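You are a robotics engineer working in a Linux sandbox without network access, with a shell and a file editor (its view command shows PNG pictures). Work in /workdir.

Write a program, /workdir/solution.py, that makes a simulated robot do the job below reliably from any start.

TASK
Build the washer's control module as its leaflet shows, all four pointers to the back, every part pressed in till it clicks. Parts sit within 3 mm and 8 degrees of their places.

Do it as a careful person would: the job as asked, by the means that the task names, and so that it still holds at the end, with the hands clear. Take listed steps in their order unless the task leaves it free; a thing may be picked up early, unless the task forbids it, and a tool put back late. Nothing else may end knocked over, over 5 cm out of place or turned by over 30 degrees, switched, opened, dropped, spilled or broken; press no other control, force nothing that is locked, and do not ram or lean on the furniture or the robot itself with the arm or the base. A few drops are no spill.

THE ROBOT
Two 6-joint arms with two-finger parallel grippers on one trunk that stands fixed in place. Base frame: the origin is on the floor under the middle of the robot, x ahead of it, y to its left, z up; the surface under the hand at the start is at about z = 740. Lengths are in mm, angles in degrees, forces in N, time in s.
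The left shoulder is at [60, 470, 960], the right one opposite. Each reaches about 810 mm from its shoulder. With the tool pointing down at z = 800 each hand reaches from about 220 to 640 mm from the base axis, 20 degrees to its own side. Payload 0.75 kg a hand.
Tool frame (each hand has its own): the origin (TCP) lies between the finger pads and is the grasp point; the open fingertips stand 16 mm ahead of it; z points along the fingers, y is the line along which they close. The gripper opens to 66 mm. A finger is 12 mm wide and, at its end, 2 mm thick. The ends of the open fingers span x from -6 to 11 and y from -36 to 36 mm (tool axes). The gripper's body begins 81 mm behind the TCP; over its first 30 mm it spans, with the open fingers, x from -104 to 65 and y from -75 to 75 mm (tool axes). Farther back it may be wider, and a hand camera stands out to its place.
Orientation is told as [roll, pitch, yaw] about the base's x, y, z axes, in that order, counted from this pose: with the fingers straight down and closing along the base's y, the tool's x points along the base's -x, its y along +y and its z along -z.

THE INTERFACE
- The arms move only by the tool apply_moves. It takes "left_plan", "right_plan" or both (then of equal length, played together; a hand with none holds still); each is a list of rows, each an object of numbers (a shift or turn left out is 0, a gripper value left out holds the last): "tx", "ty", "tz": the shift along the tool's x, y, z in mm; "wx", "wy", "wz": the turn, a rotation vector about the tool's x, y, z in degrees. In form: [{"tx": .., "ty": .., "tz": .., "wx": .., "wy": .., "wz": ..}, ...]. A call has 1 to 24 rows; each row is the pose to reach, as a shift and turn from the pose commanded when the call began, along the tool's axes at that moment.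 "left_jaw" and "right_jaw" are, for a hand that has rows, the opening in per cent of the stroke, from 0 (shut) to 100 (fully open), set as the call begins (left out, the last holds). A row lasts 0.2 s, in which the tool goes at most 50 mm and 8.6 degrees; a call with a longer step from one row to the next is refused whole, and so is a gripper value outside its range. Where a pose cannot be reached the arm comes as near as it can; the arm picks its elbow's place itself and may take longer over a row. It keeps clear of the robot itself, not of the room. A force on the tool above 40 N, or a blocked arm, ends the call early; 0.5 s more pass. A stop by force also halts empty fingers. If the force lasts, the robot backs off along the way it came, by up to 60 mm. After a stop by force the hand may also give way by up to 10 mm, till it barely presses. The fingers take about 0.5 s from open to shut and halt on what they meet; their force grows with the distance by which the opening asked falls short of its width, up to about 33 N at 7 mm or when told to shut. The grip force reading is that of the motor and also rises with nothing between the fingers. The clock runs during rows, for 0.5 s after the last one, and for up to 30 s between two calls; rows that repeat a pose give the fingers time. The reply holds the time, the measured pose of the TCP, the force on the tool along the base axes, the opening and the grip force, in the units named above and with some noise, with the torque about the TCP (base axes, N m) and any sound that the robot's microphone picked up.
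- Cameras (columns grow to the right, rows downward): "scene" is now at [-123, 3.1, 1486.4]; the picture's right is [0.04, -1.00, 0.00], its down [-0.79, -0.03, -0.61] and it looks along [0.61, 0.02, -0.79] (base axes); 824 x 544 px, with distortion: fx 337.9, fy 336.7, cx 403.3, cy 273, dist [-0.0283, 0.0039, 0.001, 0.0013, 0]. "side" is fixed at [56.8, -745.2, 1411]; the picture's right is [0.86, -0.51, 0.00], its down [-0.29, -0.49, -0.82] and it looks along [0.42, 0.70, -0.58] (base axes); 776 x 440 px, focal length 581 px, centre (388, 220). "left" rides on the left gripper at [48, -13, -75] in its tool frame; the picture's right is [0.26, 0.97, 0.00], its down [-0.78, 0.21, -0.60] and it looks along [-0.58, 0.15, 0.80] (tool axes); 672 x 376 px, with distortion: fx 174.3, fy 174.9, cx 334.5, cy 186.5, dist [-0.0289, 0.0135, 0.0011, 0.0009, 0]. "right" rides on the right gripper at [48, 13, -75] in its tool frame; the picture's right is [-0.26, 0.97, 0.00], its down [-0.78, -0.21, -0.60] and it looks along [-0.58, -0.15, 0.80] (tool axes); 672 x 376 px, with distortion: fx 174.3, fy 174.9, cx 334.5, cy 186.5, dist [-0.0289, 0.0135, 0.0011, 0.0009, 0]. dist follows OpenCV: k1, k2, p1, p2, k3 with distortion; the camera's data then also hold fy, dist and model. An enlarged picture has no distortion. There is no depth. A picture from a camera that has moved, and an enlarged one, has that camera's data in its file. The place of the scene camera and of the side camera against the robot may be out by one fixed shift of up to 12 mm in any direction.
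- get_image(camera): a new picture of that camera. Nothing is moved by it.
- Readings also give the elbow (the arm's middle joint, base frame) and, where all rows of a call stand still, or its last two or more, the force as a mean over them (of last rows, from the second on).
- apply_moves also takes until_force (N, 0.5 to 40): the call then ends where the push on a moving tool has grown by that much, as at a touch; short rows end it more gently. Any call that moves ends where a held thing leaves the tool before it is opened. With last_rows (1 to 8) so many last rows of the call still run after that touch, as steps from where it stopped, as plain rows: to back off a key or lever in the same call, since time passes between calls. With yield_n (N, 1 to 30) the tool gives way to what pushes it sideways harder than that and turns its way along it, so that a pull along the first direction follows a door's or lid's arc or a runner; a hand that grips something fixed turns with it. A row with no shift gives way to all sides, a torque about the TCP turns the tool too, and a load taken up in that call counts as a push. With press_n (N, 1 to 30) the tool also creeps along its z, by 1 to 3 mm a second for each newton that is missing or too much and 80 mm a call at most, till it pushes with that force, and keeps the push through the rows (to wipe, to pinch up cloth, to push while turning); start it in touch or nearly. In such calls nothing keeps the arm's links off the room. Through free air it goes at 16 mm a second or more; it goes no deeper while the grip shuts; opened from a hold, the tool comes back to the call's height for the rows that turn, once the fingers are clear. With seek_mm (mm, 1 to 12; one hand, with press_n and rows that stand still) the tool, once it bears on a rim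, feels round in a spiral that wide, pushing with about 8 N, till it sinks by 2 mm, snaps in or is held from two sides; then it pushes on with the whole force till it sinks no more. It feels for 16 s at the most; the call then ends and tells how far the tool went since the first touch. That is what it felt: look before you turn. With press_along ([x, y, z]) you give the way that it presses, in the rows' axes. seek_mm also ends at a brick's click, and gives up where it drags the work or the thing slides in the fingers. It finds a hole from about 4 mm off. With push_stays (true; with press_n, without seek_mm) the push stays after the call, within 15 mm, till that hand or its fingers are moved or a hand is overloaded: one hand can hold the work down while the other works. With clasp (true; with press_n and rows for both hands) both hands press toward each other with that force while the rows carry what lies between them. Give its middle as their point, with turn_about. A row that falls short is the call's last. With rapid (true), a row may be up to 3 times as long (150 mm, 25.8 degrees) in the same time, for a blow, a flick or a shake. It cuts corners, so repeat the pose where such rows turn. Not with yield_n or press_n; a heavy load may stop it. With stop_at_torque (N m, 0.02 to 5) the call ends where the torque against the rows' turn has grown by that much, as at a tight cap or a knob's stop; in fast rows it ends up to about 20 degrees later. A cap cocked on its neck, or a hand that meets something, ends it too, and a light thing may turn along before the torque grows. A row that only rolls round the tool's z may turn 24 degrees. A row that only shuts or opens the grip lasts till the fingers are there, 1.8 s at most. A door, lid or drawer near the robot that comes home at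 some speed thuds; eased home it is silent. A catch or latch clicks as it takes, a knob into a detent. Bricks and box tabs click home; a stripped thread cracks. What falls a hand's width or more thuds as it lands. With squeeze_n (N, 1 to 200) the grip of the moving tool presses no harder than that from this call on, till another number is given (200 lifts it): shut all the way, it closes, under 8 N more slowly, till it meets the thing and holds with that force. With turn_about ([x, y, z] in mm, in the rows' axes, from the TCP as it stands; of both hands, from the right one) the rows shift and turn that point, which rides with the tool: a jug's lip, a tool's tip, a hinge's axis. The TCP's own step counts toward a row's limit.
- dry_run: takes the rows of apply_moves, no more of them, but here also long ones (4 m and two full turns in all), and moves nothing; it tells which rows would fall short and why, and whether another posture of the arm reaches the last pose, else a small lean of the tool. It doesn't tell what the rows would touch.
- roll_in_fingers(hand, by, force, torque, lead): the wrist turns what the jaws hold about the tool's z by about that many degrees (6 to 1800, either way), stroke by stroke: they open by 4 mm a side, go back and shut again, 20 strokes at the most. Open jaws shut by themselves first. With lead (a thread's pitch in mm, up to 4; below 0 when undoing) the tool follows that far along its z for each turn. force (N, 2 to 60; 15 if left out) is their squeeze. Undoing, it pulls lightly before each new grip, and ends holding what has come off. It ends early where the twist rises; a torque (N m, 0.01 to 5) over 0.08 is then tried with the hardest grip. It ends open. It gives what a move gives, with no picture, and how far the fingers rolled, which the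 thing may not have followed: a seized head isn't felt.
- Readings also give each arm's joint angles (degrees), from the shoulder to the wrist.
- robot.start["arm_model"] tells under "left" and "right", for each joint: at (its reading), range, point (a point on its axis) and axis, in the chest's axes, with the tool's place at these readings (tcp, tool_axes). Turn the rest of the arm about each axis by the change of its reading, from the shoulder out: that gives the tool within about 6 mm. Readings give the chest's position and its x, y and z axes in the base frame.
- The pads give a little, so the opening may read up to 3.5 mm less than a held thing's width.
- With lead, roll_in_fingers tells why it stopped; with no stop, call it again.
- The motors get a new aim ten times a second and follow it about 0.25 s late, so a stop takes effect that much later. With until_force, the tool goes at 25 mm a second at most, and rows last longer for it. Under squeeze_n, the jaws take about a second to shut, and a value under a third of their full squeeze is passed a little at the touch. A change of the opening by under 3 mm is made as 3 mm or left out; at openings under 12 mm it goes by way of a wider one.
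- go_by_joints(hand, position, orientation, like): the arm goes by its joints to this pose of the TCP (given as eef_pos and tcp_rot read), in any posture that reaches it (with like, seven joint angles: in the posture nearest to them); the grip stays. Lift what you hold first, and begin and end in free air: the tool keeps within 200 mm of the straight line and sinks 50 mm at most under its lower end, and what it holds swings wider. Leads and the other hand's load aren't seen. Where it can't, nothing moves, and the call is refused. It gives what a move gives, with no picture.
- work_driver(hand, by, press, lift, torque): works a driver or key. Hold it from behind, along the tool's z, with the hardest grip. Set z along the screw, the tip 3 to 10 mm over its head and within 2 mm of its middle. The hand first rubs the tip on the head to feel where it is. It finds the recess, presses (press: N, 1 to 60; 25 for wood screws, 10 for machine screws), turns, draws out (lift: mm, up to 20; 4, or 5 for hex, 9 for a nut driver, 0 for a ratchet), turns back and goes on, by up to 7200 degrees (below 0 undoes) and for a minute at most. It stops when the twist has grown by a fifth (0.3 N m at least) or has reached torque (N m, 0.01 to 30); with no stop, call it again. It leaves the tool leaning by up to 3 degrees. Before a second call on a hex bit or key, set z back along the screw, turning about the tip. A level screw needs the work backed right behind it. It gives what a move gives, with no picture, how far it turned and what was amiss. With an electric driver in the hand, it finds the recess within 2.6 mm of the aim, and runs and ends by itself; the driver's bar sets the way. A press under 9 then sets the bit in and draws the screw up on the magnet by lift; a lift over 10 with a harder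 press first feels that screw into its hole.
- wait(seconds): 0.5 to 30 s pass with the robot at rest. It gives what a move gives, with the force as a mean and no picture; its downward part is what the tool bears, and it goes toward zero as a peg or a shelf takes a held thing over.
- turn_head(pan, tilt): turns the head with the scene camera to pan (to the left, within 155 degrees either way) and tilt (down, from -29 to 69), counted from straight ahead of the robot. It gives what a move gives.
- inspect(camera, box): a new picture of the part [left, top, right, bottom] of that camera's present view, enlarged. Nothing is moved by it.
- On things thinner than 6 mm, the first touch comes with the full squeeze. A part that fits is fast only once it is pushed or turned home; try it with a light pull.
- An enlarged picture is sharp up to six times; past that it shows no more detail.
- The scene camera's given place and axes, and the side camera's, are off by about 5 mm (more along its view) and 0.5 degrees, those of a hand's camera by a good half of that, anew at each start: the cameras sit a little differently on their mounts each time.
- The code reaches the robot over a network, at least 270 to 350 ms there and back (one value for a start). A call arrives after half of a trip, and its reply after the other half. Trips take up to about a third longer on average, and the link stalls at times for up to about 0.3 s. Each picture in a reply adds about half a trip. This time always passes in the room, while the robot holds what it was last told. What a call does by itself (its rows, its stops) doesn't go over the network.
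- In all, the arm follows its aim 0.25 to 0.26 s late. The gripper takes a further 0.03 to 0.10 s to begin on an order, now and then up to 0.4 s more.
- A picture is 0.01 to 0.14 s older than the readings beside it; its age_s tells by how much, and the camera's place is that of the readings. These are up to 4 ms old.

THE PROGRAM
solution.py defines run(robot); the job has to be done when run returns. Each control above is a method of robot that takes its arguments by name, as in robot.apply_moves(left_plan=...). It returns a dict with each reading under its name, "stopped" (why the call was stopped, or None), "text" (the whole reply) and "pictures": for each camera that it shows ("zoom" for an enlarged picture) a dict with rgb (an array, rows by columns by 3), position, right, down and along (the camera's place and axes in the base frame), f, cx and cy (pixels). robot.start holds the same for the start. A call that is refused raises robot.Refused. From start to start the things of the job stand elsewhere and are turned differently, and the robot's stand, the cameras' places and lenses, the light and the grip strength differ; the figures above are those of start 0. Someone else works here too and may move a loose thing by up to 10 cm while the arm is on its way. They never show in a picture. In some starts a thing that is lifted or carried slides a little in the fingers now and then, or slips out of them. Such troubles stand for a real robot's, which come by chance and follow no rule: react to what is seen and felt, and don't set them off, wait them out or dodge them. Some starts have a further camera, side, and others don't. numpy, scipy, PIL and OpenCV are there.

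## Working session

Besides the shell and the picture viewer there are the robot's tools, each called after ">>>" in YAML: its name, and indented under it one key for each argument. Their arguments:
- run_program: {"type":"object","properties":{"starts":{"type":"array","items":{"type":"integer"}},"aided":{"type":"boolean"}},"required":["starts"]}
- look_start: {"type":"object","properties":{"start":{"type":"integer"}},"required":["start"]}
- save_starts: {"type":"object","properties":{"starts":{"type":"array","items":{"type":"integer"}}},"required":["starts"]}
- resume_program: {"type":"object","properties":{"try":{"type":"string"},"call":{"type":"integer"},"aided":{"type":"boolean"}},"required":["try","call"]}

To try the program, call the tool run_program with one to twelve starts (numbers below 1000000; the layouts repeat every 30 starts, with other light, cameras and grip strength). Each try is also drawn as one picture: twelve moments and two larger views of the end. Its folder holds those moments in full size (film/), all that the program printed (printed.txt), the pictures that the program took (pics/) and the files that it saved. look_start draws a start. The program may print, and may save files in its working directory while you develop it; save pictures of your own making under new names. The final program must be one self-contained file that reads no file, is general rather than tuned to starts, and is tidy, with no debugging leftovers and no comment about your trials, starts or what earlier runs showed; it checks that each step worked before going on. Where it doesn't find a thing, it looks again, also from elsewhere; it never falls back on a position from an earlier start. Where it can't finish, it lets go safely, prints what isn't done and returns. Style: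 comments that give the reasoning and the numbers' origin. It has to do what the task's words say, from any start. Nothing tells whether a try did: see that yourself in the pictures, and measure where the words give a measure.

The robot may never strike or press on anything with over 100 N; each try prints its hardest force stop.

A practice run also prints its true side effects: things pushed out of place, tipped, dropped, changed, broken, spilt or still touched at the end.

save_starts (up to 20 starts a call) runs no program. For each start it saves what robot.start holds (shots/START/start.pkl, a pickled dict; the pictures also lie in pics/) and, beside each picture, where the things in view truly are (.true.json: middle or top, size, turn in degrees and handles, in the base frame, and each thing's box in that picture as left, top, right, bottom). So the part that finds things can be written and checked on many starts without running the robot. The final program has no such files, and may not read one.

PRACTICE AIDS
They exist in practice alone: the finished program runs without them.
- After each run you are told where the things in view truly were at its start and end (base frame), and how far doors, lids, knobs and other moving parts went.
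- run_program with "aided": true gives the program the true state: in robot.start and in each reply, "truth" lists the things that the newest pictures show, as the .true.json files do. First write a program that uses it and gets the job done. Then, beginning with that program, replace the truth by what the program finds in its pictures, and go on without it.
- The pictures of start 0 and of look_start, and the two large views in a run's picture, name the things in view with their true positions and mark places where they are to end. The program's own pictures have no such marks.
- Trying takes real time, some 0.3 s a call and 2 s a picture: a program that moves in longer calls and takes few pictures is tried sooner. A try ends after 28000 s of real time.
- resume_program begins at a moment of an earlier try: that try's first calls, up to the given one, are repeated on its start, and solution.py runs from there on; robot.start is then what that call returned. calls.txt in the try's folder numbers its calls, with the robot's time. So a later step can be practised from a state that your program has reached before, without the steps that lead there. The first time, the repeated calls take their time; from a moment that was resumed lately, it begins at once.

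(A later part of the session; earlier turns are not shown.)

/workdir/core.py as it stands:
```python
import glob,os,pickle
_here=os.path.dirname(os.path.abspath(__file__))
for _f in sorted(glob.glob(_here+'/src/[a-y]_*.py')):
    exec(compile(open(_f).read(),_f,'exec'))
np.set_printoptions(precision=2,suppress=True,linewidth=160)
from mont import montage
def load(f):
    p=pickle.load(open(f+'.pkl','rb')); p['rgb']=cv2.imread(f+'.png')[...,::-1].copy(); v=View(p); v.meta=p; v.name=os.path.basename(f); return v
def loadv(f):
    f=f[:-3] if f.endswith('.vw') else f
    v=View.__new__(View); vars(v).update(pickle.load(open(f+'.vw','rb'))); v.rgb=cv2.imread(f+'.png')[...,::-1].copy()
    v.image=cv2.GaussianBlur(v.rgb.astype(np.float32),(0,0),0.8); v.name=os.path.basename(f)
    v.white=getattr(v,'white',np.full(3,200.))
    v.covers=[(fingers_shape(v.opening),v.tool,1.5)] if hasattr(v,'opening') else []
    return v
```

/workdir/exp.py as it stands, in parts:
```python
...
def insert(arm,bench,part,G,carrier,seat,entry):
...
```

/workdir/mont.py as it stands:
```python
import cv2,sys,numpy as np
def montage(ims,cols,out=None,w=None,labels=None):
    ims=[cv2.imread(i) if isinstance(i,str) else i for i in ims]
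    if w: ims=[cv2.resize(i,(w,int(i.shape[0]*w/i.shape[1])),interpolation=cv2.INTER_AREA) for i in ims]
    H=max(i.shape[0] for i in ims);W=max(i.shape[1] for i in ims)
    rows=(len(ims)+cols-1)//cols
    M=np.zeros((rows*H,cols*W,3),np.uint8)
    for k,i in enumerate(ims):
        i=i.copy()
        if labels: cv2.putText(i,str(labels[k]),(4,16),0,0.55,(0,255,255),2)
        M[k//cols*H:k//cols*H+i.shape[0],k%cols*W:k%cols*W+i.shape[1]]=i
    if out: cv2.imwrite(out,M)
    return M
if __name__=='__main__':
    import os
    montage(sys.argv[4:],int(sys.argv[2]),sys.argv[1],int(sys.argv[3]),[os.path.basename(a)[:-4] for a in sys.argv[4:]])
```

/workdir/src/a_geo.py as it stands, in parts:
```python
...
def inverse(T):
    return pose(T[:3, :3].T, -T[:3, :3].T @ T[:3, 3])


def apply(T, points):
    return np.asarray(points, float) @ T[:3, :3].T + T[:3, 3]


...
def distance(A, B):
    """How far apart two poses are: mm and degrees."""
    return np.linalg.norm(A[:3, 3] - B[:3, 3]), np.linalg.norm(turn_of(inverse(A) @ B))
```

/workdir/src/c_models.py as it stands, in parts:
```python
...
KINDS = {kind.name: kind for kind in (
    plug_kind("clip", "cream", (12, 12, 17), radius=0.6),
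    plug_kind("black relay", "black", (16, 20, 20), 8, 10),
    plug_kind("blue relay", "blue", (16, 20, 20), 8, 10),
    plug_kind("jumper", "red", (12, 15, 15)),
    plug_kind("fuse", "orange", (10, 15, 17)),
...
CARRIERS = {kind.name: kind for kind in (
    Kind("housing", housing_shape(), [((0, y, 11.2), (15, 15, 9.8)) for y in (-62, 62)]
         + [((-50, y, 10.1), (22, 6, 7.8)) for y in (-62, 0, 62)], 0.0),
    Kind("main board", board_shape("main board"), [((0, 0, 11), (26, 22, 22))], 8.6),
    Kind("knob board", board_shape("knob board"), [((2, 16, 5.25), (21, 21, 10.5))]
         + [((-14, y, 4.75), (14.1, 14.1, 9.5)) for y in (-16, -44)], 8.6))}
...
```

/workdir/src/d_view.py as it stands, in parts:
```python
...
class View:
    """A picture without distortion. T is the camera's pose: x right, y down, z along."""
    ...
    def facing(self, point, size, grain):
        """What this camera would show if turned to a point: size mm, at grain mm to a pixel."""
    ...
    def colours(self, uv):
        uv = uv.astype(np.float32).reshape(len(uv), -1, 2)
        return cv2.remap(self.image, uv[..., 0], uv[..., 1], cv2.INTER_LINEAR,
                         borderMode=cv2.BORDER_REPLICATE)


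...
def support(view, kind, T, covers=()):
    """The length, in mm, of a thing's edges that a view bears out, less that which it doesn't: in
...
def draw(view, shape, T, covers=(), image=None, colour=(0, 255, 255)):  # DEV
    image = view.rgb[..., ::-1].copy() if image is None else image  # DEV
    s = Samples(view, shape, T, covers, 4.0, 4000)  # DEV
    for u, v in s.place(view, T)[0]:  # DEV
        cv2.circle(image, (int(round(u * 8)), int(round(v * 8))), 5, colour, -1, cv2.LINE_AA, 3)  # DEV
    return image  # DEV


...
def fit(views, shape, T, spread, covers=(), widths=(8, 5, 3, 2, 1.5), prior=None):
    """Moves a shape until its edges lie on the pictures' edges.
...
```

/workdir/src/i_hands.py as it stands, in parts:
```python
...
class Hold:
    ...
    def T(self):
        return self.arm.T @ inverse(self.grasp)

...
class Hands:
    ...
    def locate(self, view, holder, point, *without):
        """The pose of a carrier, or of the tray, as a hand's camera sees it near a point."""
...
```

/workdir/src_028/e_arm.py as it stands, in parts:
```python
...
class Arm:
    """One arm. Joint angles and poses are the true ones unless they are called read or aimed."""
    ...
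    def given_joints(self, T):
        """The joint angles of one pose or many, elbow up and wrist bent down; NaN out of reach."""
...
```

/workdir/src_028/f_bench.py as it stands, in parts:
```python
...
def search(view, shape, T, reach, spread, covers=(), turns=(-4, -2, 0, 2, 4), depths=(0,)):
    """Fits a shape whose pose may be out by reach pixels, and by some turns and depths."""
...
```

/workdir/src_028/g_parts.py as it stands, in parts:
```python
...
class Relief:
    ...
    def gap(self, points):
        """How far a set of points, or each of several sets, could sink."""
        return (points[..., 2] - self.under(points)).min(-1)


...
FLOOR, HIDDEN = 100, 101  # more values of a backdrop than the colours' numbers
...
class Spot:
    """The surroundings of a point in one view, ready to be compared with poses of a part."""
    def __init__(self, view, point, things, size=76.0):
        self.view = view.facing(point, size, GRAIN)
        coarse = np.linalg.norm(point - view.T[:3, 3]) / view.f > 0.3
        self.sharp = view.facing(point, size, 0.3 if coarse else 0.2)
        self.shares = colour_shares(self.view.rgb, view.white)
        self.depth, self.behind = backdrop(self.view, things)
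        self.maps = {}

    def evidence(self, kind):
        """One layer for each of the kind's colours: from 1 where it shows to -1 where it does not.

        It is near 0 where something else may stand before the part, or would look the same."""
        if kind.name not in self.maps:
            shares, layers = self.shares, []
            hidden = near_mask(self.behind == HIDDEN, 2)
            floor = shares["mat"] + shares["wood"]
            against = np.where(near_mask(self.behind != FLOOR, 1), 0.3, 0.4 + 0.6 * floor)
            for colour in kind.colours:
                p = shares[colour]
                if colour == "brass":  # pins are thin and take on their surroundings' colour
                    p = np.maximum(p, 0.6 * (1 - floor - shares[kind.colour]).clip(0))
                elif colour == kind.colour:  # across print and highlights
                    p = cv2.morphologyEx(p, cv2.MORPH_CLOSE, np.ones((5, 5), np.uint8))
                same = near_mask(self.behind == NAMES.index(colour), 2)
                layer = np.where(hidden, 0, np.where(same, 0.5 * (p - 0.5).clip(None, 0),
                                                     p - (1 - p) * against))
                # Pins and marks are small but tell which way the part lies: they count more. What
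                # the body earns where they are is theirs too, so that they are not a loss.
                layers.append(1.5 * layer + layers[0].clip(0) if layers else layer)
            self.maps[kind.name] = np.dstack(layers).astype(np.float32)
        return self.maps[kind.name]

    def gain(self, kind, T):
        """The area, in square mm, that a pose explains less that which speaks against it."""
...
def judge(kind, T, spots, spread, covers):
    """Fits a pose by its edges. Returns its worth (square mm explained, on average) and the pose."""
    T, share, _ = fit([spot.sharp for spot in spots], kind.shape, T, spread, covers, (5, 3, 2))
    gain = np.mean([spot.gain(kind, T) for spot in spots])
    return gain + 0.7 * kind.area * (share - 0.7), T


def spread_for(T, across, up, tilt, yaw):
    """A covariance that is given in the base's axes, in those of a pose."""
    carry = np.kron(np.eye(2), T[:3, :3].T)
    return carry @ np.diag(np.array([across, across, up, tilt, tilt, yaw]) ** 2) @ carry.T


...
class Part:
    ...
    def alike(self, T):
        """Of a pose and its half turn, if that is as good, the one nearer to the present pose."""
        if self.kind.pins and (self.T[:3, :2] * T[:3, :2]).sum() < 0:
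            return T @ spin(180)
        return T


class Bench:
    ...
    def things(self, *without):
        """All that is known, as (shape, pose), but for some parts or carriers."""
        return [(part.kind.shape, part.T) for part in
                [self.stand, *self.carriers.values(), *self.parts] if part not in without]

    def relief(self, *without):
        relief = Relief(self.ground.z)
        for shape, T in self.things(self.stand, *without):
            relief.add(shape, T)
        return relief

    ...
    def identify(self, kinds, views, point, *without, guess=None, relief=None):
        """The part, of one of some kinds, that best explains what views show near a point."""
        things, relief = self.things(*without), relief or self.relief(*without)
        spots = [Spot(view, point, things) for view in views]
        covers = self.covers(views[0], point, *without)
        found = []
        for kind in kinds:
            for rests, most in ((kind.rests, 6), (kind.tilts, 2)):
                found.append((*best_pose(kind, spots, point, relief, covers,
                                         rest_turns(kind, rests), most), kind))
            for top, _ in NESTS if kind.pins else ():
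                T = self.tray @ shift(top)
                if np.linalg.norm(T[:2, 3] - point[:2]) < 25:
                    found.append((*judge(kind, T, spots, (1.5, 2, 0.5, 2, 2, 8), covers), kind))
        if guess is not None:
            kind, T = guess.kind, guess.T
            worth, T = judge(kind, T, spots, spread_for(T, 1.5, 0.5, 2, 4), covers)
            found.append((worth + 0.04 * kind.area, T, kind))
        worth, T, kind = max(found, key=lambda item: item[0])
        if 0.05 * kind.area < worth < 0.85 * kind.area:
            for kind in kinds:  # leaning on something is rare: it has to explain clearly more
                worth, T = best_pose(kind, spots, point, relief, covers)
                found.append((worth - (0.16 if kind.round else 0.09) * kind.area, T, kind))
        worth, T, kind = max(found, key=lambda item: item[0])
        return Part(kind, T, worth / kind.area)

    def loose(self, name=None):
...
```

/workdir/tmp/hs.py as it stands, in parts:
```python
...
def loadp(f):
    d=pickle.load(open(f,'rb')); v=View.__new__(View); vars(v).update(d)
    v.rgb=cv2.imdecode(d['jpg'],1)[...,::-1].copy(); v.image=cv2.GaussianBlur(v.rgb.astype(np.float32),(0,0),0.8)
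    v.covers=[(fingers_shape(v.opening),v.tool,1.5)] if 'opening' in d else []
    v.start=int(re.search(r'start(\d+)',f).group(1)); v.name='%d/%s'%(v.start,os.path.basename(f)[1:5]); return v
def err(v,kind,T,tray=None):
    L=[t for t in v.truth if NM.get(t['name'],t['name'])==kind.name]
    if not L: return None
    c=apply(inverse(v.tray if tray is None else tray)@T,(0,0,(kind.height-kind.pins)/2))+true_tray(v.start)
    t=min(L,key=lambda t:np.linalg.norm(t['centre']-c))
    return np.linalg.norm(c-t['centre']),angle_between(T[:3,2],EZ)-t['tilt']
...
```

```bash
cd /workdir && cat > tmp/mkfind.py <<'E'
"""rebuild find views of a run as v*_find.pkl (only those whose part had not been moved since the last survey)"""
import sys; sys.path.insert(0,'/workdir/tmp')
from hs import *
n_out=0
for d in sorted(glob.glob('runs/028_start*')):
    L=open(d+'/log.txt').read().split('\n')
    cks=sorted(glob.glob(d+'/ck*.pkl')); st=pickle.load(open(cks[0],'rb'))
    arms={}
    for a in st['arms']:
        A=Arm.__new__(Arm); vars(A).update(a); arms[A.name]=A
    surveys=sorted(glob.glob(d+'/v*_survey.pkl')); seen={}
    for i,l in enumerate(L):
        m=re.match(r'\s+PLAN\[(\d+) \S+ pick (.*) (left|right) \S+ at \[(.*?)\]',l)
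        if m: plan=(m.group(2),m.group(3),np.array(m.group(4).split(),float)); k=0
        m=re.match(r'\s+FETCH (.*) (left|right) \S+ \[(.*?)\]',l)
        if m: plan=(m.group(1),m.group(2),np.array(m.group(3).split(),float)); k=0
        if l.startswith('    find '):
            n=int(L[i+1].split()[-1]); k+=1; name,arm,at=plan; A=arms[arm]
            key=(name,arm,tuple((at/5).round()),k); seen[key]=seen.get(key,0)+1
            if seen[key]>2: continue
            sv=pickle.load(open([s for s in surveys if int(os.path.basename(s)[1:5])<n][-1],'rb'))
            state=sv['state']; ck=[c for c in cks if int(os.path.basename(c)[2:6])<n]
            if ck and int(os.path.basename(ck[-1])[2:6])>int(os.path.basename([s for s in surveys if int(os.path.basename(s)[1:5])<n][-1])[1:5]):
                c=pickle.load(open(ck[-1],'rb')); state=dict(tray=c['tray'],parts=c['parts'])
            tray=state['tray']; idx=[j for j,p in enumerate(state['parts']) if p[0]==name and p[3] is None and np.linalg.norm(apply(inverse(tray)@p[1],KINDS[name].middle)-at)<4]
            f=d+'/pics/%03d_zoom'%n
            if not os.path.exists(f+'.json'): print('no pic',f); continue
            pic=json.load(open(f+'.json')); pic['rgb']=cv2.imread(f+'.png')[...,::-1]; v=View(pic)
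            v.read=A.given_joints(v.T@inverse(A.camera)); v.opening=66.
            if k==2:
                mm=[re.search(r'opening (\S+) of',x) for x in L[i:i+8]]; mm=[x for x in mm if x]; v.opening=float(mm[0].group(1)) if mm else 24.
            A.locate(v); v.white=A.white
            dd={a:b for a,b in vars(v).items() if a not in('rgb','image','covers')}
            parts=list(state['parts'])
            if not idx:  # moved since: where it was is unknown
                parts=[p for p in parts if not(p[0]==name and p[3] is None)]
            pickle.dump(dict(dd,jpg=cv2.imencode('.jpg',v.rgb[...,::-1],[cv2.IMWRITE_JPEG_QUALITY,95,cv2.IMWRITE_JPEG_SAMPLING_FACTOR,cv2.IMWRITE_JPEG_SAMPLING_FACTOR_444])[1],
               truth=sv['truth'] if idx else [],state=dict(tray=tray,parts=parts),index=idx[0] if idx else None,kind=name,tray=tray,point=apply(tray,at),line=l),open(d+'/v%04d_find.pkl'%n,'wb')); n_out+=1
print(n_out)
E
python tmp/mkfind.py; sed -n 1,60p tmp/det.py
```

```text
no pic runs/028_start0/pics/067_zoom
no pic runs/028_start0/pics/090_zoom
no pic runs/028_start0/pics/093_zoom
no pic runs/028_start0/pics/107_zoom
no pic runs/028_start0/pics/110_zoom
no pic runs/028_start0/pics/226_zoom
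no pic runs/028_start0/pics/230_zoom
no pic runs/028_start0/pics/277_zoom
no pic runs/028_start0/pics/281_zoom
no pic runs/028_start0/pics/315_zoom
no pic runs/028_start0/pics/357_zoom
no pic runs/028_start0/pics/390_zoom
no pic runs/028_start0/pics/422_zoom
no pic runs/028_start0/pics/425_zoom
no pic runs/028_start0/pics/444_zoom
no pic runs/028_start0/pics/447_zoom
no pic runs/028_start0/pics/472_zoom
no pic runs/028_start0/pics/483_zoom
no pic runs/028_start0/pics/648_zoom
no pic runs/028_start0/pics/684_zoom
no pic runs/028_start0/pics/702_zoom
no pic runs/028_start0/pics/705_zoom
no pic runs/028_start0/pics/742_zoom
no pic runs/028_start0/pics/746_zoom
no pic runs/028_start0/pics/767_zoom
no pic runs/028_start0/pics/773_zoom
no pic runs/028_start0/pics/802_zoom
no pic runs/028_start0/pics/805_zoom
no pic runs/028_start0/pics/855_zoom
no pic runs/028_start0/pics/858_zoom
no pic runs/028_start0/pics/881_zoom
no pic runs/028_start0/pics/887_zoom
no pic runs/028_start0/pics/905_zoom
no pic runs/028_start0/pics/934_zoom
no pic runs/028_start0/pics/954_zoom
no pic runs/028_start0/pics/985_zoom
no pic runs/028_start0/pics/988_zoom
no pic runs/028_start0/pics/1030_zoom
no pic runs/028_start0/pics/1062_zoom
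no pic runs/028_start0/pics/1097_zoom
no pic runs/028_start0/pics/1127_zoom
no pic runs/028_start1/pics/068_zoom
no pic runs/028_start1/pics/088_zoom
no pic runs/028_start1/pics/105_zoom
no pic runs/028_start1/pics/108_zoom
no pic runs/028_start1/pics/124_zoom
no pic runs/028_start1/pics/129_zoom
no pic runs/028_start1/pics/144_zoom
no pic runs/028_start1/pics/147_zoom
no pic runs/028_start1/pics/174_zoom
no pic runs/028_start1/pics/178_zoom
no pic runs/028_start1/pics/197_zoom
no pic runs/028_start1/pics/201_zoom
no pic runs/028_start1/pics/216_zoom
no pic runs/028_start1/pics/219_zoom
no pic runs/028_start1/pics/366_zoom
no pic runs/028_start1/pics/389_zoom
no pic runs/028_start1/pics/421_zoom
no pic runs/028_start1/pics/426_zoom
no pic runs/028_start1/pics/442_zoom
no pic runs/028_start1/pics/486_zoom
no pic runs/028_start1/pics/490_zoom
no pic runs/028_start1/pics/552_zoom
no pic runs/028_start1/pics/557_zoom
no pic runs/028_start1/pics/593_zoom
no pic runs/028_start1/pics/598_zoom
no pic runs/028_start1/pics/636_zoom
no pic runs/028_start1/pics/676_zoom
no pic runs/028_start1/pics/679_zoom
no pic runs/028_start1/pics/709_zoom
no pic runs/028_start1/pics/714_zoom
no pic runs/028_start1/pics/734_zoom
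no pic runs/028_start1/pics/738_zoom
no pic runs/028_start1/pics/762_zoom
no pic runs/028_start1/pics/766_zoom
no pic runs/028_start1/pics/807_zoom
no pic runs/028_start1/pics/827_zoom
no pic runs/028_start1/pics/831_zoom
no pic runs/028_start1/pics/864_zoom
no pic runs/028_start1/pics/893_zoom
no pic runs/028_start1/pics/897_zoom
no pic runs/028_start1/pics/927_zoom
no pic runs/028_start1/pics/933_zoom
no pic runs/028_start1/pics/969_zoom
no pic runs/028_start1/pics/971_zoom
no pic runs/028_start1/pics/975_zoom
no pic runs/028_start1/pics/1001_zoom
no pic runs/028_start1/pics/1030_zoom
no pic runs/028_start1/pics/1059_zoom
no pic runs/028_start1/pics/1083_zoom
no pic runs/028_start1/pics/1086_zoom
no pic runs/028_start10/pics/067_zoom
no pic runs/028_start10/pics/078_zoom
no pic runs/028_start10/pics/081_zoom
no pic runs/028_start10/pics/113_zoom
no pic runs/028_start10/pics/277_zoom
no pic runs/028_start10/pics/346_zoom
no pic runs/028_start10/pics/622_zoom
no pic runs/028_start10/pics/719_zoom
no pic runs/028_start10/pics/722_zoom
no pic runs/028_start10/pics/739_zoom
no pic runs/028_start10/pics/741_zoom
no pic runs/028_start10/pics/747_zoom
no pic runs/028_start10/pics/779_zoom
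no pic runs/028_start10/pics/782_zoom
no pic runs/028_start10/pics/800_zoom
no pic runs/028_start10/pics/803_zoom
no pic runs/028_start10/pics/820_zoom
no pic runs/028_start10/pics/858_zoom
no pic runs/028_start10/pics/922_zoom
no pic runs/028_start10/pics/928_zoom
no pic runs/028_start10/pics/981_zoom
no pic runs/028_start10/pics/984_zoom
no pic runs/028_start10/pics/1004_zoom
no pic runs/028_start10/pics/1007_zoom
no pic runs/028_start10/pics/1036_zoom
no pic runs/028_start10/pics/1248_zoom
no pic runs/028_start10/pics/1292_zoom
no pic runs/028_start10/pics/1321_zoom
no pic runs/028_start10/pics/1350_zoom
no pic runs/028_start10/pics/1376_zoom
no pic runs/028_start10/pics/1379_zoom
no pic runs/028_start10/pics/1419_zoom
no pic runs/028_start10/pics/1424_zoom
no pic runs/028_start10/pics/1477_zoom
no pic runs/028_start10/pics/1480_zoom
no pic runs/028_start10/pics/1508_zoom
no pic runs/028_start10/pics/1535_zoom
no pic runs/028_start10/pics/1569_zoom
no pic runs/028_start10/pics/1572_zoom
no pic runs/028_start13/pics/067_zoom
no pic runs/028_start13/pics/071_zoom
no pic runs/028_start13/pics/091_zoom
no pic runs/028_start13/pics/113_zoom
no pic runs/028_start13/pics/235_zoom
no pic runs/028_start13/pics/260_zoom
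no pic runs/028_start13/pics/263_zoom
no pic runs/028_start13/pics/295_zoom
no pic runs/028_start13/pics/298_zoom
no pic runs/028_start13/pics/310_zoom
no pic runs/028_start13/pics/316_zoom
no pic runs/028_start13/pics/468_zoom
no pic runs/028_start13/pics/502_zoom
no pic runs/028_start13/pics/508_zoom
no pic runs/028_start13/pics/535_zoom
no pic runs/028_start13/pics/538_zoom
no pic runs/028_start13/pics/582_zoom
no pic runs/028_start13/pics/594_zoom
no pic runs/028_start13/pics/651_zoom
no pic runs/028_start13/pics/654_zoom
no pic runs/028_start13/pics/685_zoom
no pic runs/028_start13/pics/690_zoom
no pic runs/028_start13/pics/693_zoom
no pic runs/028_start13/pics/698_zoom
no pic runs/028_start13/pics/717_zoom
no pic runs/028_start13/pics/721_zoom
no pic runs/028_start13/pics/765_zoom
no pic runs/028_start13/pics/791_zoom
no pic runs/028_start13/pics/846_zoom
no pic runs/028_start13/pics/849_zoom
no pic runs/028_start13/pics/854_zoom
no pic runs/028_start13/pics/875_zoom
no pic runs/028_start13/pics/880_zoom
no pic runs/028_start13/pics/912_zoom
no pic runs/028_start13/pics/944_zoom
no pic runs/028_start13/pics/975_zoom
no pic runs/028_start13/pics/1007_zoom
no pic runs/028_start13/pics/1022_zoom
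no pic runs/028_start13/pics/1033_zoom
no pic runs/028_start13/pics/1088_zoom
no pic runs/028_start13/pics/1224_zoom
no pic runs/028_start13/pics/1286_zoom
no pic runs/028_start13/pics/1292_zoom
no pic runs/028_start18/pics/068_zoom
no pic runs/028_start18/pics/071_zoom
no pic runs/028_start18/pics/092_zoom
no pic runs/028_start18/pics/097_zoom
no pic runs/028_start18/pics/116_zoom
no pic runs/028_start18/pics/256_zoom
no pic runs/028_start18/pics/259_zoom
no pic runs/028_start18/pics/276_zoom
no pic runs/028_start18/pics/279_zoom
no pic runs/028_start18/pics/320_zoom
no pic runs/028_start18/pics/323_zoom
no pic runs/028_start18/pics/357_zoom
no pic runs/028_start18/pics/361_zoom
no pic runs/028_start18/pics/391_zoom
no pic runs/028_start18/pics/395_zoom
no pic runs/028_start18/pics/413_zoom
no pic runs/028_start18/pics/424_zoom
no pic runs/028_start18/pics/427_zoom
no pic runs/028_start18/pics/472_zoom
no pic runs/028_start18/pics/475_zoom
no pic runs/028_start18/pics/489_zoom
no pic runs/028_start18/pics/492_zoom
no pic runs/028_start18/pics/535_zoom
no pic runs/028_start18/pics/556_zoom
no pic runs/028_start18/pics/559_zoom
no pic runs/028_start18/pics/573_zoom
no pic runs/028_start18/pics/576_zoom
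no pic runs/028_start18/pics/669_zoom
no pic runs/028_start18/pics/672_zoom
no pic runs/028_start18/pics/699_zoom
no pic runs/028_start18/pics/702_zoom
no pic runs/028_start18/pics/735_zoom
no pic runs/028_start18/pics/741_zoom
no pic runs/028_start18/pics/773_zoom
no pic runs/028_start18/pics/832_zoom
no pic runs/028_start18/pics/835_zoom
no pic runs/028_start18/pics/864_zoom
no pic runs/028_start18/pics/868_zoom
no pic runs/028_start18/pics/888_zoom
no pic runs/028_start18/pics/909_zoom
no pic runs/028_start18/pics/913_zoom
no pic runs/028_start18/pics/1118_zoom
no pic runs/028_start18/pics/1121_zoom
no pic runs/028_start18/pics/1155_zoom
no pic runs/028_start18/pics/1178_zoom
no pic runs/028_start18/pics/1205_zoom
no pic runs/028_start18/pics/1209_zoom
no pic runs/028_start19/pics/068_zoom
no pic runs/028_start19/pics/072_zoom
no pic runs/028_start19/pics/091_zoom
no pic runs/028_start19/pics/109_zoom
no pic runs/028_start19/pics/114_zoom
no pic runs/028_start19/pics/237_zoom
no pic runs/028_start19/pics/243_zoom
no pic runs/028_start19/pics/259_zoom
no pic runs/028_start19/pics/265_zoom
no pic runs/028_start19/pics/284_zoom
no pic runs/028_start19/pics/290_zoom
no pic runs/028_start19/pics/320_zoom
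no pic runs/028_start19/pics/360_zoom
no pic runs/028_start19/pics/365_zoom
no pic runs/028_start19/pics/408_zoom
no pic runs/028_start19/pics/411_zoom
no pic runs/028_start19/pics/430_zoom
no pic runs/028_start19/pics/436_zoom
no pic runs/028_start19/pics/451_zoom
no pic runs/028_start19/pics/456_zoom
no pic runs/028_start19/pics/482_zoom
no pic runs/028_start19/pics/487_zoom
no pic runs/028_start19/pics/534_zoom
no pic runs/028_start19/pics/555_zoom
no pic runs/028_start19/pics/559_zoom
no pic runs/028_start19/pics/574_zoom
no pic runs/028_start19/pics/580_zoom
no pic runs/028_start19/pics/636_zoom
no pic runs/028_start19/pics/671_zoom
no pic runs/028_start19/pics/676_zoom
no pic runs/028_start19/pics/702_zoom
no pic runs/028_start19/pics/744_zoom
no pic runs/028_start19/pics/750_zoom
no pic runs/028_start19/pics/765_zoom
no pic runs/028_start19/pics/811_zoom
no pic runs/028_start19/pics/838_zoom
no pic runs/028_start19/pics/844_zoom
no pic runs/028_start19/pics/858_zoom
no pic runs/028_start19/pics/893_zoom
no pic runs/028_start19/pics/897_zoom
no pic runs/028_start19/pics/935_zoom
no pic runs/028_start19/pics/939_zoom
no pic runs/028_start19/pics/971_zoom
no pic runs/028_start19/pics/1003_zoom
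no pic runs/028_start19/pics/1007_zoom
no pic runs/028_start19/pics/1042_zoom
no pic runs/028_start19/pics/1046_zoom
no pic runs/028_start3/pics/068_zoom
no pic runs/028_start3/pics/072_zoom
no pic runs/028_start3/pics/092_zoom
no pic runs/028_start3/pics/095_zoom
no pic runs/028_start3/pics/216_zoom
no pic runs/028_start3/pics/233_zoom
no pic runs/028_start3/pics/236_zoom
no pic runs/028_start3/pics/266_zoom
no pic runs/028_start3/pics/286_zoom
no pic runs/028_start3/pics/289_zoom
no pic runs/028_start3/pics/321_zoom
no pic runs/028_start3/pics/325_zoom
no pic runs/028_start3/pics/391_zoom
no pic runs/028_start3/pics/394_zoom
no pic runs/028_start3/pics/397_zoom
no pic runs/028_start3/pics/413_zoom
no pic runs/028_start3/pics/461_zoom
no pic runs/028_start3/pics/464_zoom
no pic runs/028_start3/pics/483_zoom
no pic runs/028_start3/pics/486_zoom
no pic runs/028_start3/pics/501_zoom
no pic runs/028_start3/pics/677_zoom
no pic runs/028_start3/pics/766_zoom
no pic runs/028_start3/pics/769_zoom
no pic runs/028_start3/pics/793_zoom
no pic runs/028_start3/pics/853_zoom
no pic runs/028_start3/pics/856_zoom
no pic runs/028_start3/pics/876_zoom
no pic runs/028_start3/pics/910_zoom
no pic runs/028_start3/pics/982_zoom
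no pic runs/028_start3/pics/985_zoom
no pic runs/028_start3/pics/1018_zoom
no pic runs/028_start3/pics/1021_zoom
no pic runs/028_start3/pics/1057_zoom
no pic runs/028_start3/pics/1119_zoom
no pic runs/028_start3/pics/1122_zoom
no pic runs/028_start5/pics/068_zoom
no pic runs/028_start5/pics/079_zoom
no pic runs/028_start5/pics/125_zoom
no pic runs/028_start5/pics/142_zoom
no pic runs/028_start5/pics/145_zoom
no pic runs/028_start5/pics/166_zoom
no pic runs/028_start5/pics/184_zoom
no pic runs/028_start5/pics/256_zoom
no pic runs/028_start5/pics/340_zoom
no pic runs/028_start5/pics/345_zoom
no pic runs/028_start5/pics/362_zoom
no pic runs/028_start5/pics/367_zoom
no pic runs/028_start5/pics/402_zoom
no pic runs/028_start5/pics/416_zoom
no pic runs/028_start5/pics/420_zoom
no pic runs/028_start5/pics/461_zoom
no pic runs/028_start5/pics/464_zoom
no pic runs/028_start5/pics/508_zoom
no pic runs/028_start5/pics/514_zoom
no pic runs/028_start5/pics/531_zoom
no pic runs/028_start5/pics/536_zoom
no pic runs/028_start5/pics/569_zoom
no pic runs/028_start5/pics/572_zoom
no pic runs/028_start5/pics/616_zoom
no pic runs/028_start5/pics/620_zoom
no pic runs/028_start5/pics/637_zoom
no pic runs/028_start5/pics/693_zoom
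no pic runs/028_start5/pics/718_zoom
no pic runs/028_start5/pics/722_zoom
no pic runs/028_start5/pics/746_zoom
no pic runs/028_start5/pics/751_zoom
no pic runs/028_start5/pics/778_zoom
no pic runs/028_start5/pics/781_zoom
no pic runs/028_start5/pics/813_zoom
no pic runs/028_start5/pics/819_zoom
no pic runs/028_start5/pics/878_zoom
no pic runs/028_start5/pics/884_zoom
no pic runs/028_start5/pics/902_zoom
no pic runs/028_start5/pics/938_zoom
no pic runs/028_start5/pics/943_zoom
no pic runs/028_start5/pics/996_zoom
no pic runs/028_start5/pics/999_zoom
no pic runs/028_start5/pics/1014_zoom
no pic runs/028_start5/pics/1017_zoom
no pic runs/028_start5/pics/1092_zoom
no pic runs/028_start5/pics/1095_zoom
no pic runs/028_start5/pics/1122_zoom
no pic runs/028_start5/pics/1171_zoom
no pic runs/028_start5/pics/1249_zoom
no pic runs/028_start5/pics/1269_zoom
no pic runs/028_start5/pics/1272_zoom
no pic runs/028_start5/pics/1292_zoom
no pic runs/028_start5/pics/1296_zoom
no pic runs/028_start5/pics/1321_zoom
no pic runs/028_start5/pics/1644_zoom
no pic runs/028_start5/pics/1647_zoom
no pic runs/028_start5/pics/1885_zoom
no pic runs/028_start5/pics/1891_zoom
no pic runs/028_start5/pics/2413_zoom
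no pic runs/028_start5/pics/2416_zoom
no pic runs/028_start5/pics/2491_zoom
no pic runs/028_start6/pics/067_zoom
no pic runs/028_start6/pics/103_zoom
no pic runs/028_start6/pics/108_zoom
no pic runs/028_start6/pics/126_zoom
no pic runs/028_start6/pics/257_zoom
no pic runs/028_start6/pics/260_zoom
no pic runs/028_start6/pics/273_zoom
no pic runs/028_start6/pics/276_zoom
no pic runs/028_start6/pics/417_zoom
no pic runs/028_start6/pics/436_zoom
no pic runs/028_start6/pics/439_zoom
no pic runs/028_start6/pics/460_zoom
no pic runs/028_start6/pics/512_zoom
no pic runs/028_start6/pics/539_zoom
no pic runs/028_start6/pics/542_zoom
no pic runs/028_start6/pics/589_zoom
no pic runs/028_start6/pics/651_zoom
no pic runs/028_start6/pics/654_zoom
no pic runs/028_start6/pics/667_zoom
no pic runs/028_start6/pics/670_zoom
no pic runs/028_start6/pics/707_zoom
no pic runs/028_start6/pics/710_zoom
no pic runs/028_start6/pics/713_zoom
no pic runs/028_start6/pics/732_zoom
no pic runs/028_start6/pics/735_zoom
no pic runs/028_start6/pics/765_zoom
no pic runs/028_start6/pics/799_zoom
no pic runs/028_start6/pics/804_zoom
no pic runs/028_start6/pics/843_zoom
no pic runs/028_start6/pics/845_zoom
no pic runs/028_start6/pics/869_zoom
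no pic runs/028_start6/pics/873_zoom
no pic runs/028_start6/pics/892_zoom
no pic runs/028_start6/pics/952_zoom
no pic runs/028_start6/pics/957_zoom
no pic runs/028_start6/pics/987_zoom
no pic runs/028_start6/pics/990_zoom
no pic runs/028_start6/pics/1026_zoom
no pic runs/028_start6/pics/1030_zoom
no pic runs/028_start6/pics/1058_zoom
no pic runs/028_start6/pics/1062_zoom
no pic runs/028_start6/pics/1094_zoom
no pic runs/028_start6/pics/1098_zoom
no pic runs/028_start6/pics/1123_zoom
no pic runs/028_start6/pics/1126_zoom
no pic runs/028_start6/pics/1144_zoom
no pic runs/028_start6/pics/1148_zoom
no pic runs/028_start7/pics/069_zoom
no pic runs/028_start7/pics/073_zoom
no pic runs/028_start7/pics/093_zoom
no pic runs/028_start7/pics/111_zoom
no pic runs/028_start7/pics/117_zoom
no pic runs/028_start7/pics/133_zoom
no pic runs/028_start7/pics/136_zoom
no pic runs/028_start7/pics/159_zoom
no pic runs/028_start7/pics/299_zoom
no pic runs/028_start7/pics/303_zoom
no pic runs/028_start7/pics/334_zoom
no pic runs/028_start7/pics/358_zoom
no pic runs/028_start7/pics/396_zoom
no pic runs/028_start7/pics/428_zoom
no pic runs/028_start7/pics/431_zoom
no pic runs/028_start7/pics/499_zoom
no pic runs/028_start7/pics/502_zoom
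no pic runs/028_start7/pics/547_zoom
no pic runs/028_start7/pics/551_zoom
no pic runs/028_start7/pics/567_zoom
no pic runs/028_start7/pics/570_zoom
no pic runs/028_start7/pics/620_zoom
no pic runs/028_start7/pics/624_zoom
no pic runs/028_start7/pics/697_zoom
no pic runs/028_start7/pics/701_zoom
no pic runs/028_start7/pics/747_zoom
no pic runs/028_start7/pics/781_zoom
no pic runs/028_start7/pics/787_zoom
no pic runs/028_start7/pics/829_zoom
no pic runs/028_start7/pics/832_zoom
no pic runs/028_start7/pics/865_zoom
no pic runs/028_start7/pics/869_zoom
no pic runs/028_start7/pics/896_zoom
no pic runs/028_start7/pics/926_zoom
no pic runs/028_start7/pics/929_zoom
no pic runs/028_start7/pics/952_zoom
no pic runs/028_start7/pics/958_zoom
no pic runs/028_start7/pics/976_zoom
no pic runs/028_start7/pics/979_zoom
no pic runs/028_start7/pics/1017_zoom
no pic runs/028_start7/pics/1037_zoom
no pic runs/028_start7/pics/1061_zoom
no pic runs/028_start7/pics/1064_zoom
no pic runs/028_start7/pics/1095_zoom
no pic runs/028_start7/pics/1098_zoom
160
import sys,time; sys.path.insert(0,'/workdir')
from core import *; from truth import *
SC=[(0,'runs/010_start0/scene')]+[(n,f'runs/013_start{n}/scene') for n in(1,3,4,5,6,7,8)]
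NM={'nylon clip':'clip','jumper plug':'jumper','plug-in fuse':'fuse','display module':'display','cycle dial':'dial','option knob':'knob'}
if __name__=='__main__':
  crops=[];labels=[]
  for n,f in SC:
    if len(sys.argv)>1 and str(n) not in sys.argv[1:]: continue
    v=loadv(f); tray=v.tray; t0=time.time(); v.white=white_of([v],tray)
    b=Bench(tray); b.discover(v); TR=rel(n)
    print(n,'missing',dict(b.missing()),'%.1f s'%(time.time()-t0),' '.join('%.2f'%p.worth for p in b.parts))
    for p in b.parts:
        kind,T=p.kind,p.T
        c=apply(inverse(tray)@T,(0,0,(kind.height-kind.pins)/2)); tilt=angle_between(T[:3,2],EZ)
        tr=min(TR,key=lambda t:np.linalg.norm(t[1]-c)); known=kind.name not in('blue key','yellow key')
        bad=known and (np.linalg.norm(tr[1]-c)>1.6 or abs(tilt-tr[3])>5 or NM.get(tr[0],tr[0])!=kind.name or kind.round and abs(wrap(heading(T[:3,0])-tr[2]-90))>6)
        if bad: print('  %-12s %.2f'%(kind.name,p.worth),c.round(0),'%3.0f %3.0f'%(tilt,heading(T[:3,0])),'|',tr[0],(c-tr[1]).round(1),tr[3],tr[2])
        if bad or p.worth<.7 or not known and abs(tilt-90)>3:
            im=draw(v.facing(p.middle,50,.25),kind.shape,T); crops.append(im); labels.append('%d %s %.2f'%(n,kind.name[:7],p.worth))
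  montage(crops,8,'tmp/o.png',200,labels)
```

```bash
cd /workdir && rm -f runs/028_start*/v*_find.pkl && python - <<'E'
s=open('tmp/mkfind.py').read()
s=s.replace("    surveys=sorted","    zooms=sorted((int(os.path.basename(z).split('_')[0]),z[:-5]) for z in glob.glob(d+'/pics/*_zoom.json')); calls=[int(x.split()[0]) for x in open(d+'/calls.txt') if 'inspect' in x]; print(d,len(zooms),len(calls),zooms[20][0],calls[20]); Z={c:z[1] for c,z in zip(calls,zooms)}\n    surveys=sorted")
s=s.replace("f=d+'/pics/%03d_zoom'%n","f=Z[n]").replace("print('no pic',f); ","")
open('tmp/mkfind.py','w').write(s)
E
python tmp/mkfind.py 2>&1 | tail -14
```

```text
runs/028_start0 360 360 70 52
runs/028_start1 255 255 71 53
runs/028_start10 609 609 70 52
runs/028_start13 417 417 69 52
runs/028_start18 327 327 70 52
runs/028_start19 249 249 70 52
runs/028_start3 352 352 71 53
runs/028_start5 804 804 70 52
runs/028_start6 315 315 70 52
runs/028_start7 265 265 71 53
616
```

```bash
cd /workdir && cat > tmp/fs.py <<'E'
import sys,time; sys.path.insert(0,'/workdir/tmp')
from hs import *
cv2.setNumThreads(1)
def bench_of(state):
    b=Bench(state['tray']); allp=[]
    for name,own,worth,holder,clicked in state['parts']:
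        p=b.carriers[name] if name in CARRIERS else Part(KINDS[name],own,worth)
        p.own,p.clicked,p.holder=own,clicked,holder and b.carriers[holder]
        if name in KINDS: b.parts.append(p)
        allp.append(p)
    return b,allp
def one(f):
    v=loadp(f); k=KINDS[v.kind]; b,allp=bench_of(v.state); t=time.time()
    g=None if v.index is None else allp[v.index]
    p=b.identify([k],[v],g.middle if g else v.point,*([g] if g else []),guess=g)
    r=dict(f=f,name=v.name,kind=v.kind,T=p.T,worth=p.worth,guess=g and g.T,t=time.time()-t,line=getattr(v,'line',''))
    if p.T is not None:
        covers=b.covers(v,p.middle,*([g] if g else [])); sp=Spot(v,p.middle,b.things(*([g] if g else [])))
        r.update(e=err(v,k,p.T),e0=g and err(v,k,g.T),share=fit([sp.sharp],k.shape,p.T,np.full(6,.01),covers,(2,))[1],support=support(sp.sharp,k,p.T,covers),gain=sp.gain(k,p.T)/k.area,move=g and distance(g.alike(p.T),g.T))
    return r
if __name__=='__main__':
    from multiprocessing import Pool
    F=sorted(glob.glob('runs/%s_start*/v*_find.pkl'%sys.argv[1]))[::int(sys.argv[3]) if len(sys.argv)>3 else 1]
    R=Pool(2).map(one,F,4); pickle.dump(R,open(sys.argv[2],'wb')); print(len(R),'time',np.mean([r['t'] for r in R]))
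E
time OMP_NUM_THREADS=1 python tmp/fs.py 028 tmp/fs0.pkl; python - <<'E'
import pickle,numpy as np,sys; sys.path.insert(0,'/workdir')
from core import KINDS
R=pickle.load(open('tmp/fs0.pkl','rb'))
for k in KINDS:
    r=[x for x in R if x['kind']==k and 'gain' in x]
    q=lambda f: np.percentile([f(x) for x in r],[2,10,50,90]).round(2)
    print('%-12s'%k,len(r),'area %.0f'%KINDS[k].area,'gain',q(lambda x:x['gain']),'share',q(lambda x:x['share']),'sup/sqrtA',q(lambda x:x['support'][0]/KINDS[k].area**.5))
E
```

```text
616 time 0.6219763086213694
clip         85 area 422 gain [0.07 0.22 0.54 0.81] share [0.69 0.84 0.94 0.97] sup/sqrtA [1.56 3.67 4.97 6.18]
black relay  80 area 520 gain [-0.24  0.53  0.76  0.86] share [0.48 0.77 0.94 0.98] sup/sqrtA [-0.62  2.05  3.44  4.43]
blue relay   68 area 520 gain [0.11 0.4  0.85 0.94] share [0.7  0.85 0.94 0.98] sup/sqrtA [1.26 2.53 3.64 4.54]
jumper       48 area 292 gain [0.48 0.64 0.77 0.85] share [0.72 0.79 0.86 0.96] sup/sqrtA [1.39 2.76 3.82 4.9 ]
fuse         56 area 288 gain [0.09 0.24 0.61 0.77] share [0.79 0.81 0.89 0.97] sup/sqrtA [1.14 2.05 2.85 3.64]
display      41 area 592 gain [0.05 0.38 0.75 0.93] share [0.55 0.84 0.96 1.  ] sup/sqrtA [0.   2.55 4.11 4.75]
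green key    42 area 288 gain [0.53 0.68 0.81 0.91] share [0.83 0.9  0.96 0.99] sup/sqrtA [1.78 1.96 2.85 3.44]
yellow key   34 area 288 gain [0.19 0.43 0.61 0.8 ] share [0.58 0.71 0.95 0.98] sup/sqrtA [0.44 1.53 2.5  3.39]
blue key     39 area 288 gain [0.45 0.52 0.77 0.88] share [0.78 0.88 0.95 0.98] sup/sqrtA [1.25 2.15 2.67 3.31]
dial         24 area 1086 gain [0.62 0.7  1.1  1.15] share [0.63 0.79 0.91 0.95] sup/sqrtA [0.52 2.39 4.52 5.23]
knob         97 area 460 gain [0.63 0.77 0.91 1.02] share [0.65 0.8  0.9  0.98] sup/sqrtA [1.51 2.59 3.77 4.7 ]
real	3m26.576s
user	6m42.546s
sys	0m3.527s
```

```bash
cd /workdir && python - <<'E'
def sub(f,a,b,n=1):
    s=open(f).read(); assert s.count(a)>=1,(f,a); open(f,'w').write(s.replace(a,b,n))
f='src/g_parts.py'
sub(f,'''        coarse = np.linalg.norm(point - view.T[:3, 3]) / view.f > 0.3
        self.sharp = view.facing(point, size, 0.3 if coarse else 0.2)
''','''        self.close = np.linalg.norm(point - view.T[:3, 3]) / view.f < 0.3  # mm to a pixel
        self.sharp = view.facing(point, size, 0.2 if self.close else 0.3)
''')
sub(f,'''                    p = cv2.morphologyEx(p, cv2.MORPH_CLOSE, np.ones((5, 5), np.uint8))
''','''                    p = cv2.morphologyEx(p, cv2.MORPH_CLOSE, np.ones((5, 5), np.uint8))
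                    if self.close:  # a whole face may glare, or lie in the hand's shadow
                        p = np.maximum(p, 0.55 * (1 - floor - shares["shadow"]) * (self.behind == FLOOR))
''')
sub(f,'''    gain = np.mean([spot.gain(kind, T) for spot in spots])
    return gain + 0.7 * kind.area * (share - 0.7), T
''','''    gain = np.mean([spot.gain(kind, T) for spot in spots])
    if not spots[0].close:
        return gain + 0.7 * kind.area * (share - 0.7), T
    # From close by, edges are surer than colours. A part shows about 4 * sqrt(area) mm of them.
    edges = np.mean([sum(support(spot.sharp, kind, T, covers)) for spot in spots])
    return 0.55 * gain + 0.11 * np.sqrt(kind.area) * edges, T
''')
sub(f,'''        worth, T, kind = max(found, key=lambda item: item[0])
        return Part(kind, T, worth / kind.area)
''','''        worth, T, kind = max(found, key=lambda item: item[0])
        for turned in (T @ turn for turn in kind.lookalikes if T is not None):
            if relief.gap(apply(turned, kind.probes)) > -4:
                worth, turned = judge(kind, turned, spots, spread_for(turned, 1.5, 1, 4, 4), covers)
                found.append((worth - 0.05 * kind.area, turned, kind))
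        worth, T, kind = max(found, key=lambda item: item[0])
        return Part(kind, T, worth / kind.area)
''')
E
cat > tmp/fcmp.py <<'E'
import sys; sys.path.insert(0,'/workdir/tmp')
from hs import *
A=pickle.load(open(sys.argv[1],'rb')); B=pickle.load(open(sys.argv[2],'rb')); A={a['name']:a for a in A}
crops=[];labels=[]
print('worth pct',np.percentile([b['worth'] for b in B],[1,2,5,10,50,90]).round(2))
for b in B:
    a=A.get(b['name'],b); k=KINDS[b['kind']]
    if b['T'] is None or a['T'] is None: print(b['name'],b['kind'],'none',a['worth'],b['worth']); continue
    Ta=Part(k,b['T']).alike(a['T']); d=distance(Ta,b['T']); e=b['e']
    if d[0]>2.5 or d[1]>8 or b['worth']<.42 or e and (e[0]>4 or abs(e[1])>6):
        f=lambda e:'%.1f %.0f'%e if e else '-'
        print(b['name'],b['kind'],'G' if b['guess'] is not None else ' ','old %.2f'%a['worth'],f(a['e']),'| new %.2f'%b['worth'],f(e),'| d %.1f %.0f'%d)
        v=loadp(b['f']); big=v.facing(apply(b['T'],k.middle),50,0.2)
        im=draw(big,k.shape,a['T'],v.covers); crops.append(draw(big,k.shape,b['T'],v.covers,im,(255,0,255))); labels.append(b['name']+' %.2f'%b['worth'])
montage(crops[:40],8,'tmp/o.png',250,labels[:40])
E
time OMP_NUM_THREADS=1 python tmp/fs.py 028 tmp/fs1.pkl; python tmp/fcmp.py tmp/fs0.pkl tmp/fs1.pkl
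```

```text
616 time 0.6564272893713666
worth pct [0.13 0.36 0.49 0.64 0.88 1.09]
0/0422 black relay G old 0.78 2.4 28 | new 0.67 2.4 28 | d 0.0 0
0/0425 black relay G old 0.87 6.2 31 | new 0.64 2.5 28 | d 15.7 93
0/0472 black relay   old 0.09 - | new 0.36 - | d 0.0 0
0/0483 black relay G old 0.06 1.1 2 | new 0.38 1.1 2 | d 0.0 0
0/0858 yellow key G old 0.51 - | new 0.11 - | d 18.1 87
0/0861 yellow key G old 0.55 - | new 0.12 - | d 25.7 150
0/1123 dial G old 0.95 1.5 1 | new 0.75 5.2 1 | d 3.6 7
1/0088 black relay G old 0.78 10.5 -73 | new 0.63 1.7 -0 | d 12.7 111
1/0105 knob G old 0.93 2.7 0 | new 0.85 4.0 1 | d 2.8 1
1/0108 knob G old 0.77 2.9 0 | new 0.72 3.8 1 | d 2.7 2
1/0147 jumper G old 0.65 8.0 80 | new 0.52 0.8 1 | d 13.6 80
1/0486 blue relay G old 0.46 4.2 0 | new 0.63 3.9 0 | d 13.6 90
1/0531 blue relay G old 0.85 4.5 -1 | new 0.73 9.7 1 | d 20.8 180
1/0534 blue relay G old 0.83 6.4 -4 | new 0.50 8.4 0 | d 20.6 176
1/0676 jumper G old 0.71 9.2 27 | new 0.52 16.7 167 | d 15.9 165
1/0762 fuse   old 0.82 - | new 0.72 - | d 12.0 87
1/0867 yellow key G old 0.88 - | new 0.74 - | d 1.9 9
1/0927 display G old 0.85 4.4 -1 | new 0.79 2.8 1 | d 3.1 4
10/0067 blue relay G old -0.11 0.6 -2 | new 0.14 0.6 -2 | d 0.0 0
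10/0097 fuse G old 0.00 1.1 2 | new 0.41 1.1 2 | d 0.0 0
10/0346 clip G old -0.07 25.1 86 | new 0.48 2.5 1 | d 25.0 104
10/0622 blue relay G old 0.88 10.2 -10 | new 0.74 8.7 -15 | d 2.4 11
10/0625 blue relay G old 0.94 9.7 -10 | new 0.82 3.6 -5 | d 14.8 92
10/0719 blue relay G old 0.22 4.5 -91 | new 0.48 2.6 -0 | d 14.4 91
10/0722 blue relay G old 0.29 4.9 -89 | new 0.41 2.1 -4 | d 14.2 90
10/0739 blue relay G old 0.98 204.1 -0 | new 1.01 204.1 -0 | d 0.0 0
10/0779 blue relay G old 1.06 203.9 -1 | new 1.09 203.9 -1 | d 0.0 0
10/0782 blue relay G old 1.08 204.3 -1 | new 1.12 204.3 -1 | d 0.0 0
10/0858 black relay G old 0.79 5.1 0 | new 0.88 3.3 1 | d 20.3 179
10/1039 fuse G old 0.34 5.7 -0 | new 0.52 6.0 -1 | d 1.5 6
10/1067 fuse   old 0.19 - | new 0.33 - | d 0.0 0
10/1078 fuse G old 0.20 1.9 1 | new 0.32 1.9 1 | d 0.0 0
10/1419 display G old 0.93 5.8 -0 | new 0.85 5.8 -0 | d 0.0 0
10/1424 display G old 0.90 5.1 -0 | new 0.85 5.1 -0 | d 0.0 0
13/0473 blue relay G old 1.05 4.2 0 | new 0.88 4.2 0 | d 0.0 0
13/0582 black relay G old -1.09 8.0 -0 | new -0.75 8.0 -0 | d 0.0 0
13/0698 jumper   old 0.76 - | new 0.65 - | d 15.9 152
13/0765 fuse G old 0.83 1.5 2 | new 0.82 2.1 13 | d 2.4 10
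13/0854 fuse   old 0.71 - | new 0.75 - | d 23.1 121
13/0875 fuse G old 0.54 5.6 -77 | new 0.63 1.6 -0 | d 8.8 83
13/0880 fuse G old 0.56 7.1 -78 | new 0.67 1.5 0 | d 8.8 81
13/0912 green key G old 1.06 4.6 -0 | new 0.77 4.6 -0 | d 0.0 0
13/0915 green key G old 1.02 5.2 -0 | new 0.73 5.2 -0 | d 0.0 0
13/1022 display G old 0.07 6.3 90 | new 0.09 2.6 -1 | d 9.7 91
13/1033 display G old 0.14 1.6 2 | new 0.42 1.6 2 | d 0.0 0
13/1088 display G old 0.09 2.1 -0 | new 0.38 2.1 -0 | d 0.0 0
13/1224 knob G old 0.62 9.2 16 | new 0.47 9.2 16 | d 0.0 0
13/1227 knob G old 0.59 8.6 21 | new 0.67 3.6 2 | d 7.7 20
18/0413 blue relay none -inf 0.43906018567735067
18/0492 black relay   old 0.79 - | new 0.54 - | d 14.1 90
18/0573 black relay   old 0.80 - | new 0.52 - | d 14.1 90
18/0576 black relay   old 0.73 - | new 0.51 - | d 12.7 74
18/0773 yellow key G old -0.32 - | new -0.07 - | d 0.0 0
18/0909 display G old 0.95 8.6 -0 | new 0.93 8.6 -0 | d 0.0 0
18/0913 display G old 0.89 5.7 0 | new 0.79 8.4 1 | d 13.0 178
18/1205 dial G old 1.20 2.1 180 | new 0.94 4.0 4 | d 15.7 178
19/0574 black relay G old 0.96 8.6 -89 | new 0.86 8.6 -89 | d 0.0 0
19/0580 black relay G old 0.95 8.7 -90 | new 0.89 8.7 -90 | d 0.0 0
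19/0702 fuse   old 0.54 - | new 0.45 - | d 8.0 8
19/0705 fuse   old 0.53 - | new 0.47 - | d 7.6 9
19/0811 yellow key   old 0.44 - | new 0.63 - | d 11.2 177
19/0814 yellow key   old 0.35 - | new 0.46 - | d 12.2 163
19/0935 knob G old 1.05 2.5 1 | new 0.95 3.5 1 | d 1.6 50
19/1003 knob G old 0.94 1.6 0 | new 0.76 3.7 1 | d 2.6 1
19/1046 dial G old 0.75 4.6 1 | new 0.73 3.1 0 | d 5.1 1
3/0391 black relay G old 0.86 6.7 26 | new -0.08 8.8 -2 | d 14.5 87
3/0461 black relay G old 1.01 6.5 27 | new 0.79 5.3 -2 | d 12.0 88
3/0464 black relay G old 1.01 6.5 27 | new 0.96 1.7 -2 | d 14.4 90
3/0501 black relay   old -0.19 - | new 0.28 - | d 15.9 134
3/0680 jumper G old 0.97 4.5 1 | new 1.12 4.5 1 | d 0.0 0
3/0683 jumper G old 0.93 4.6 1 | new 1.08 4.6 1 | d 0.0 0
3/0769 jumper G old 0.51 3.4 1 | new 0.89 3.3 -1 | d 14.3 179
3/0970 display G old 0.22 11.4 113 | new 0.67 1.6 2 | d 12.0 115
5/0068 black relay G old -0.12 0.7 1 | new 0.32 0.7 1 | d 0.0 0
5/0464 blue relay G old 0.91 4.7 -0 | new 1.02 1.7 -0 | d 14.2 90
5/1017 blue key   old 0.80 - | new 0.57 - | d 3.1 7
6/0257 clip G old 0.28 4.2 -21 | new 0.97 2.8 0 | d 1.5 22
6/0273 clip G old 0.29 4.0 -22 | new 0.97 2.7 0 | d 1.5 22
6/0952 blue key G old 0.92 - | new 0.70 - | d 1.8 13
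7/0358 clip   old 0.15 - | new 0.69 - | d 9.0 131
7/0701 jumper G old 0.74 1.5 0 | new 0.62 5.0 -0 | d 14.4 177
7/0766 fuse   old 0.18 - | new 0.39 - | d 16.0 178
7/0770 fuse none -inf -inf
7/0818 fuse   old 0.30 - | new 0.36 - | d 0.0 0
real	3m36.292s
user	7m4.719s
sys	0m3.159s
```

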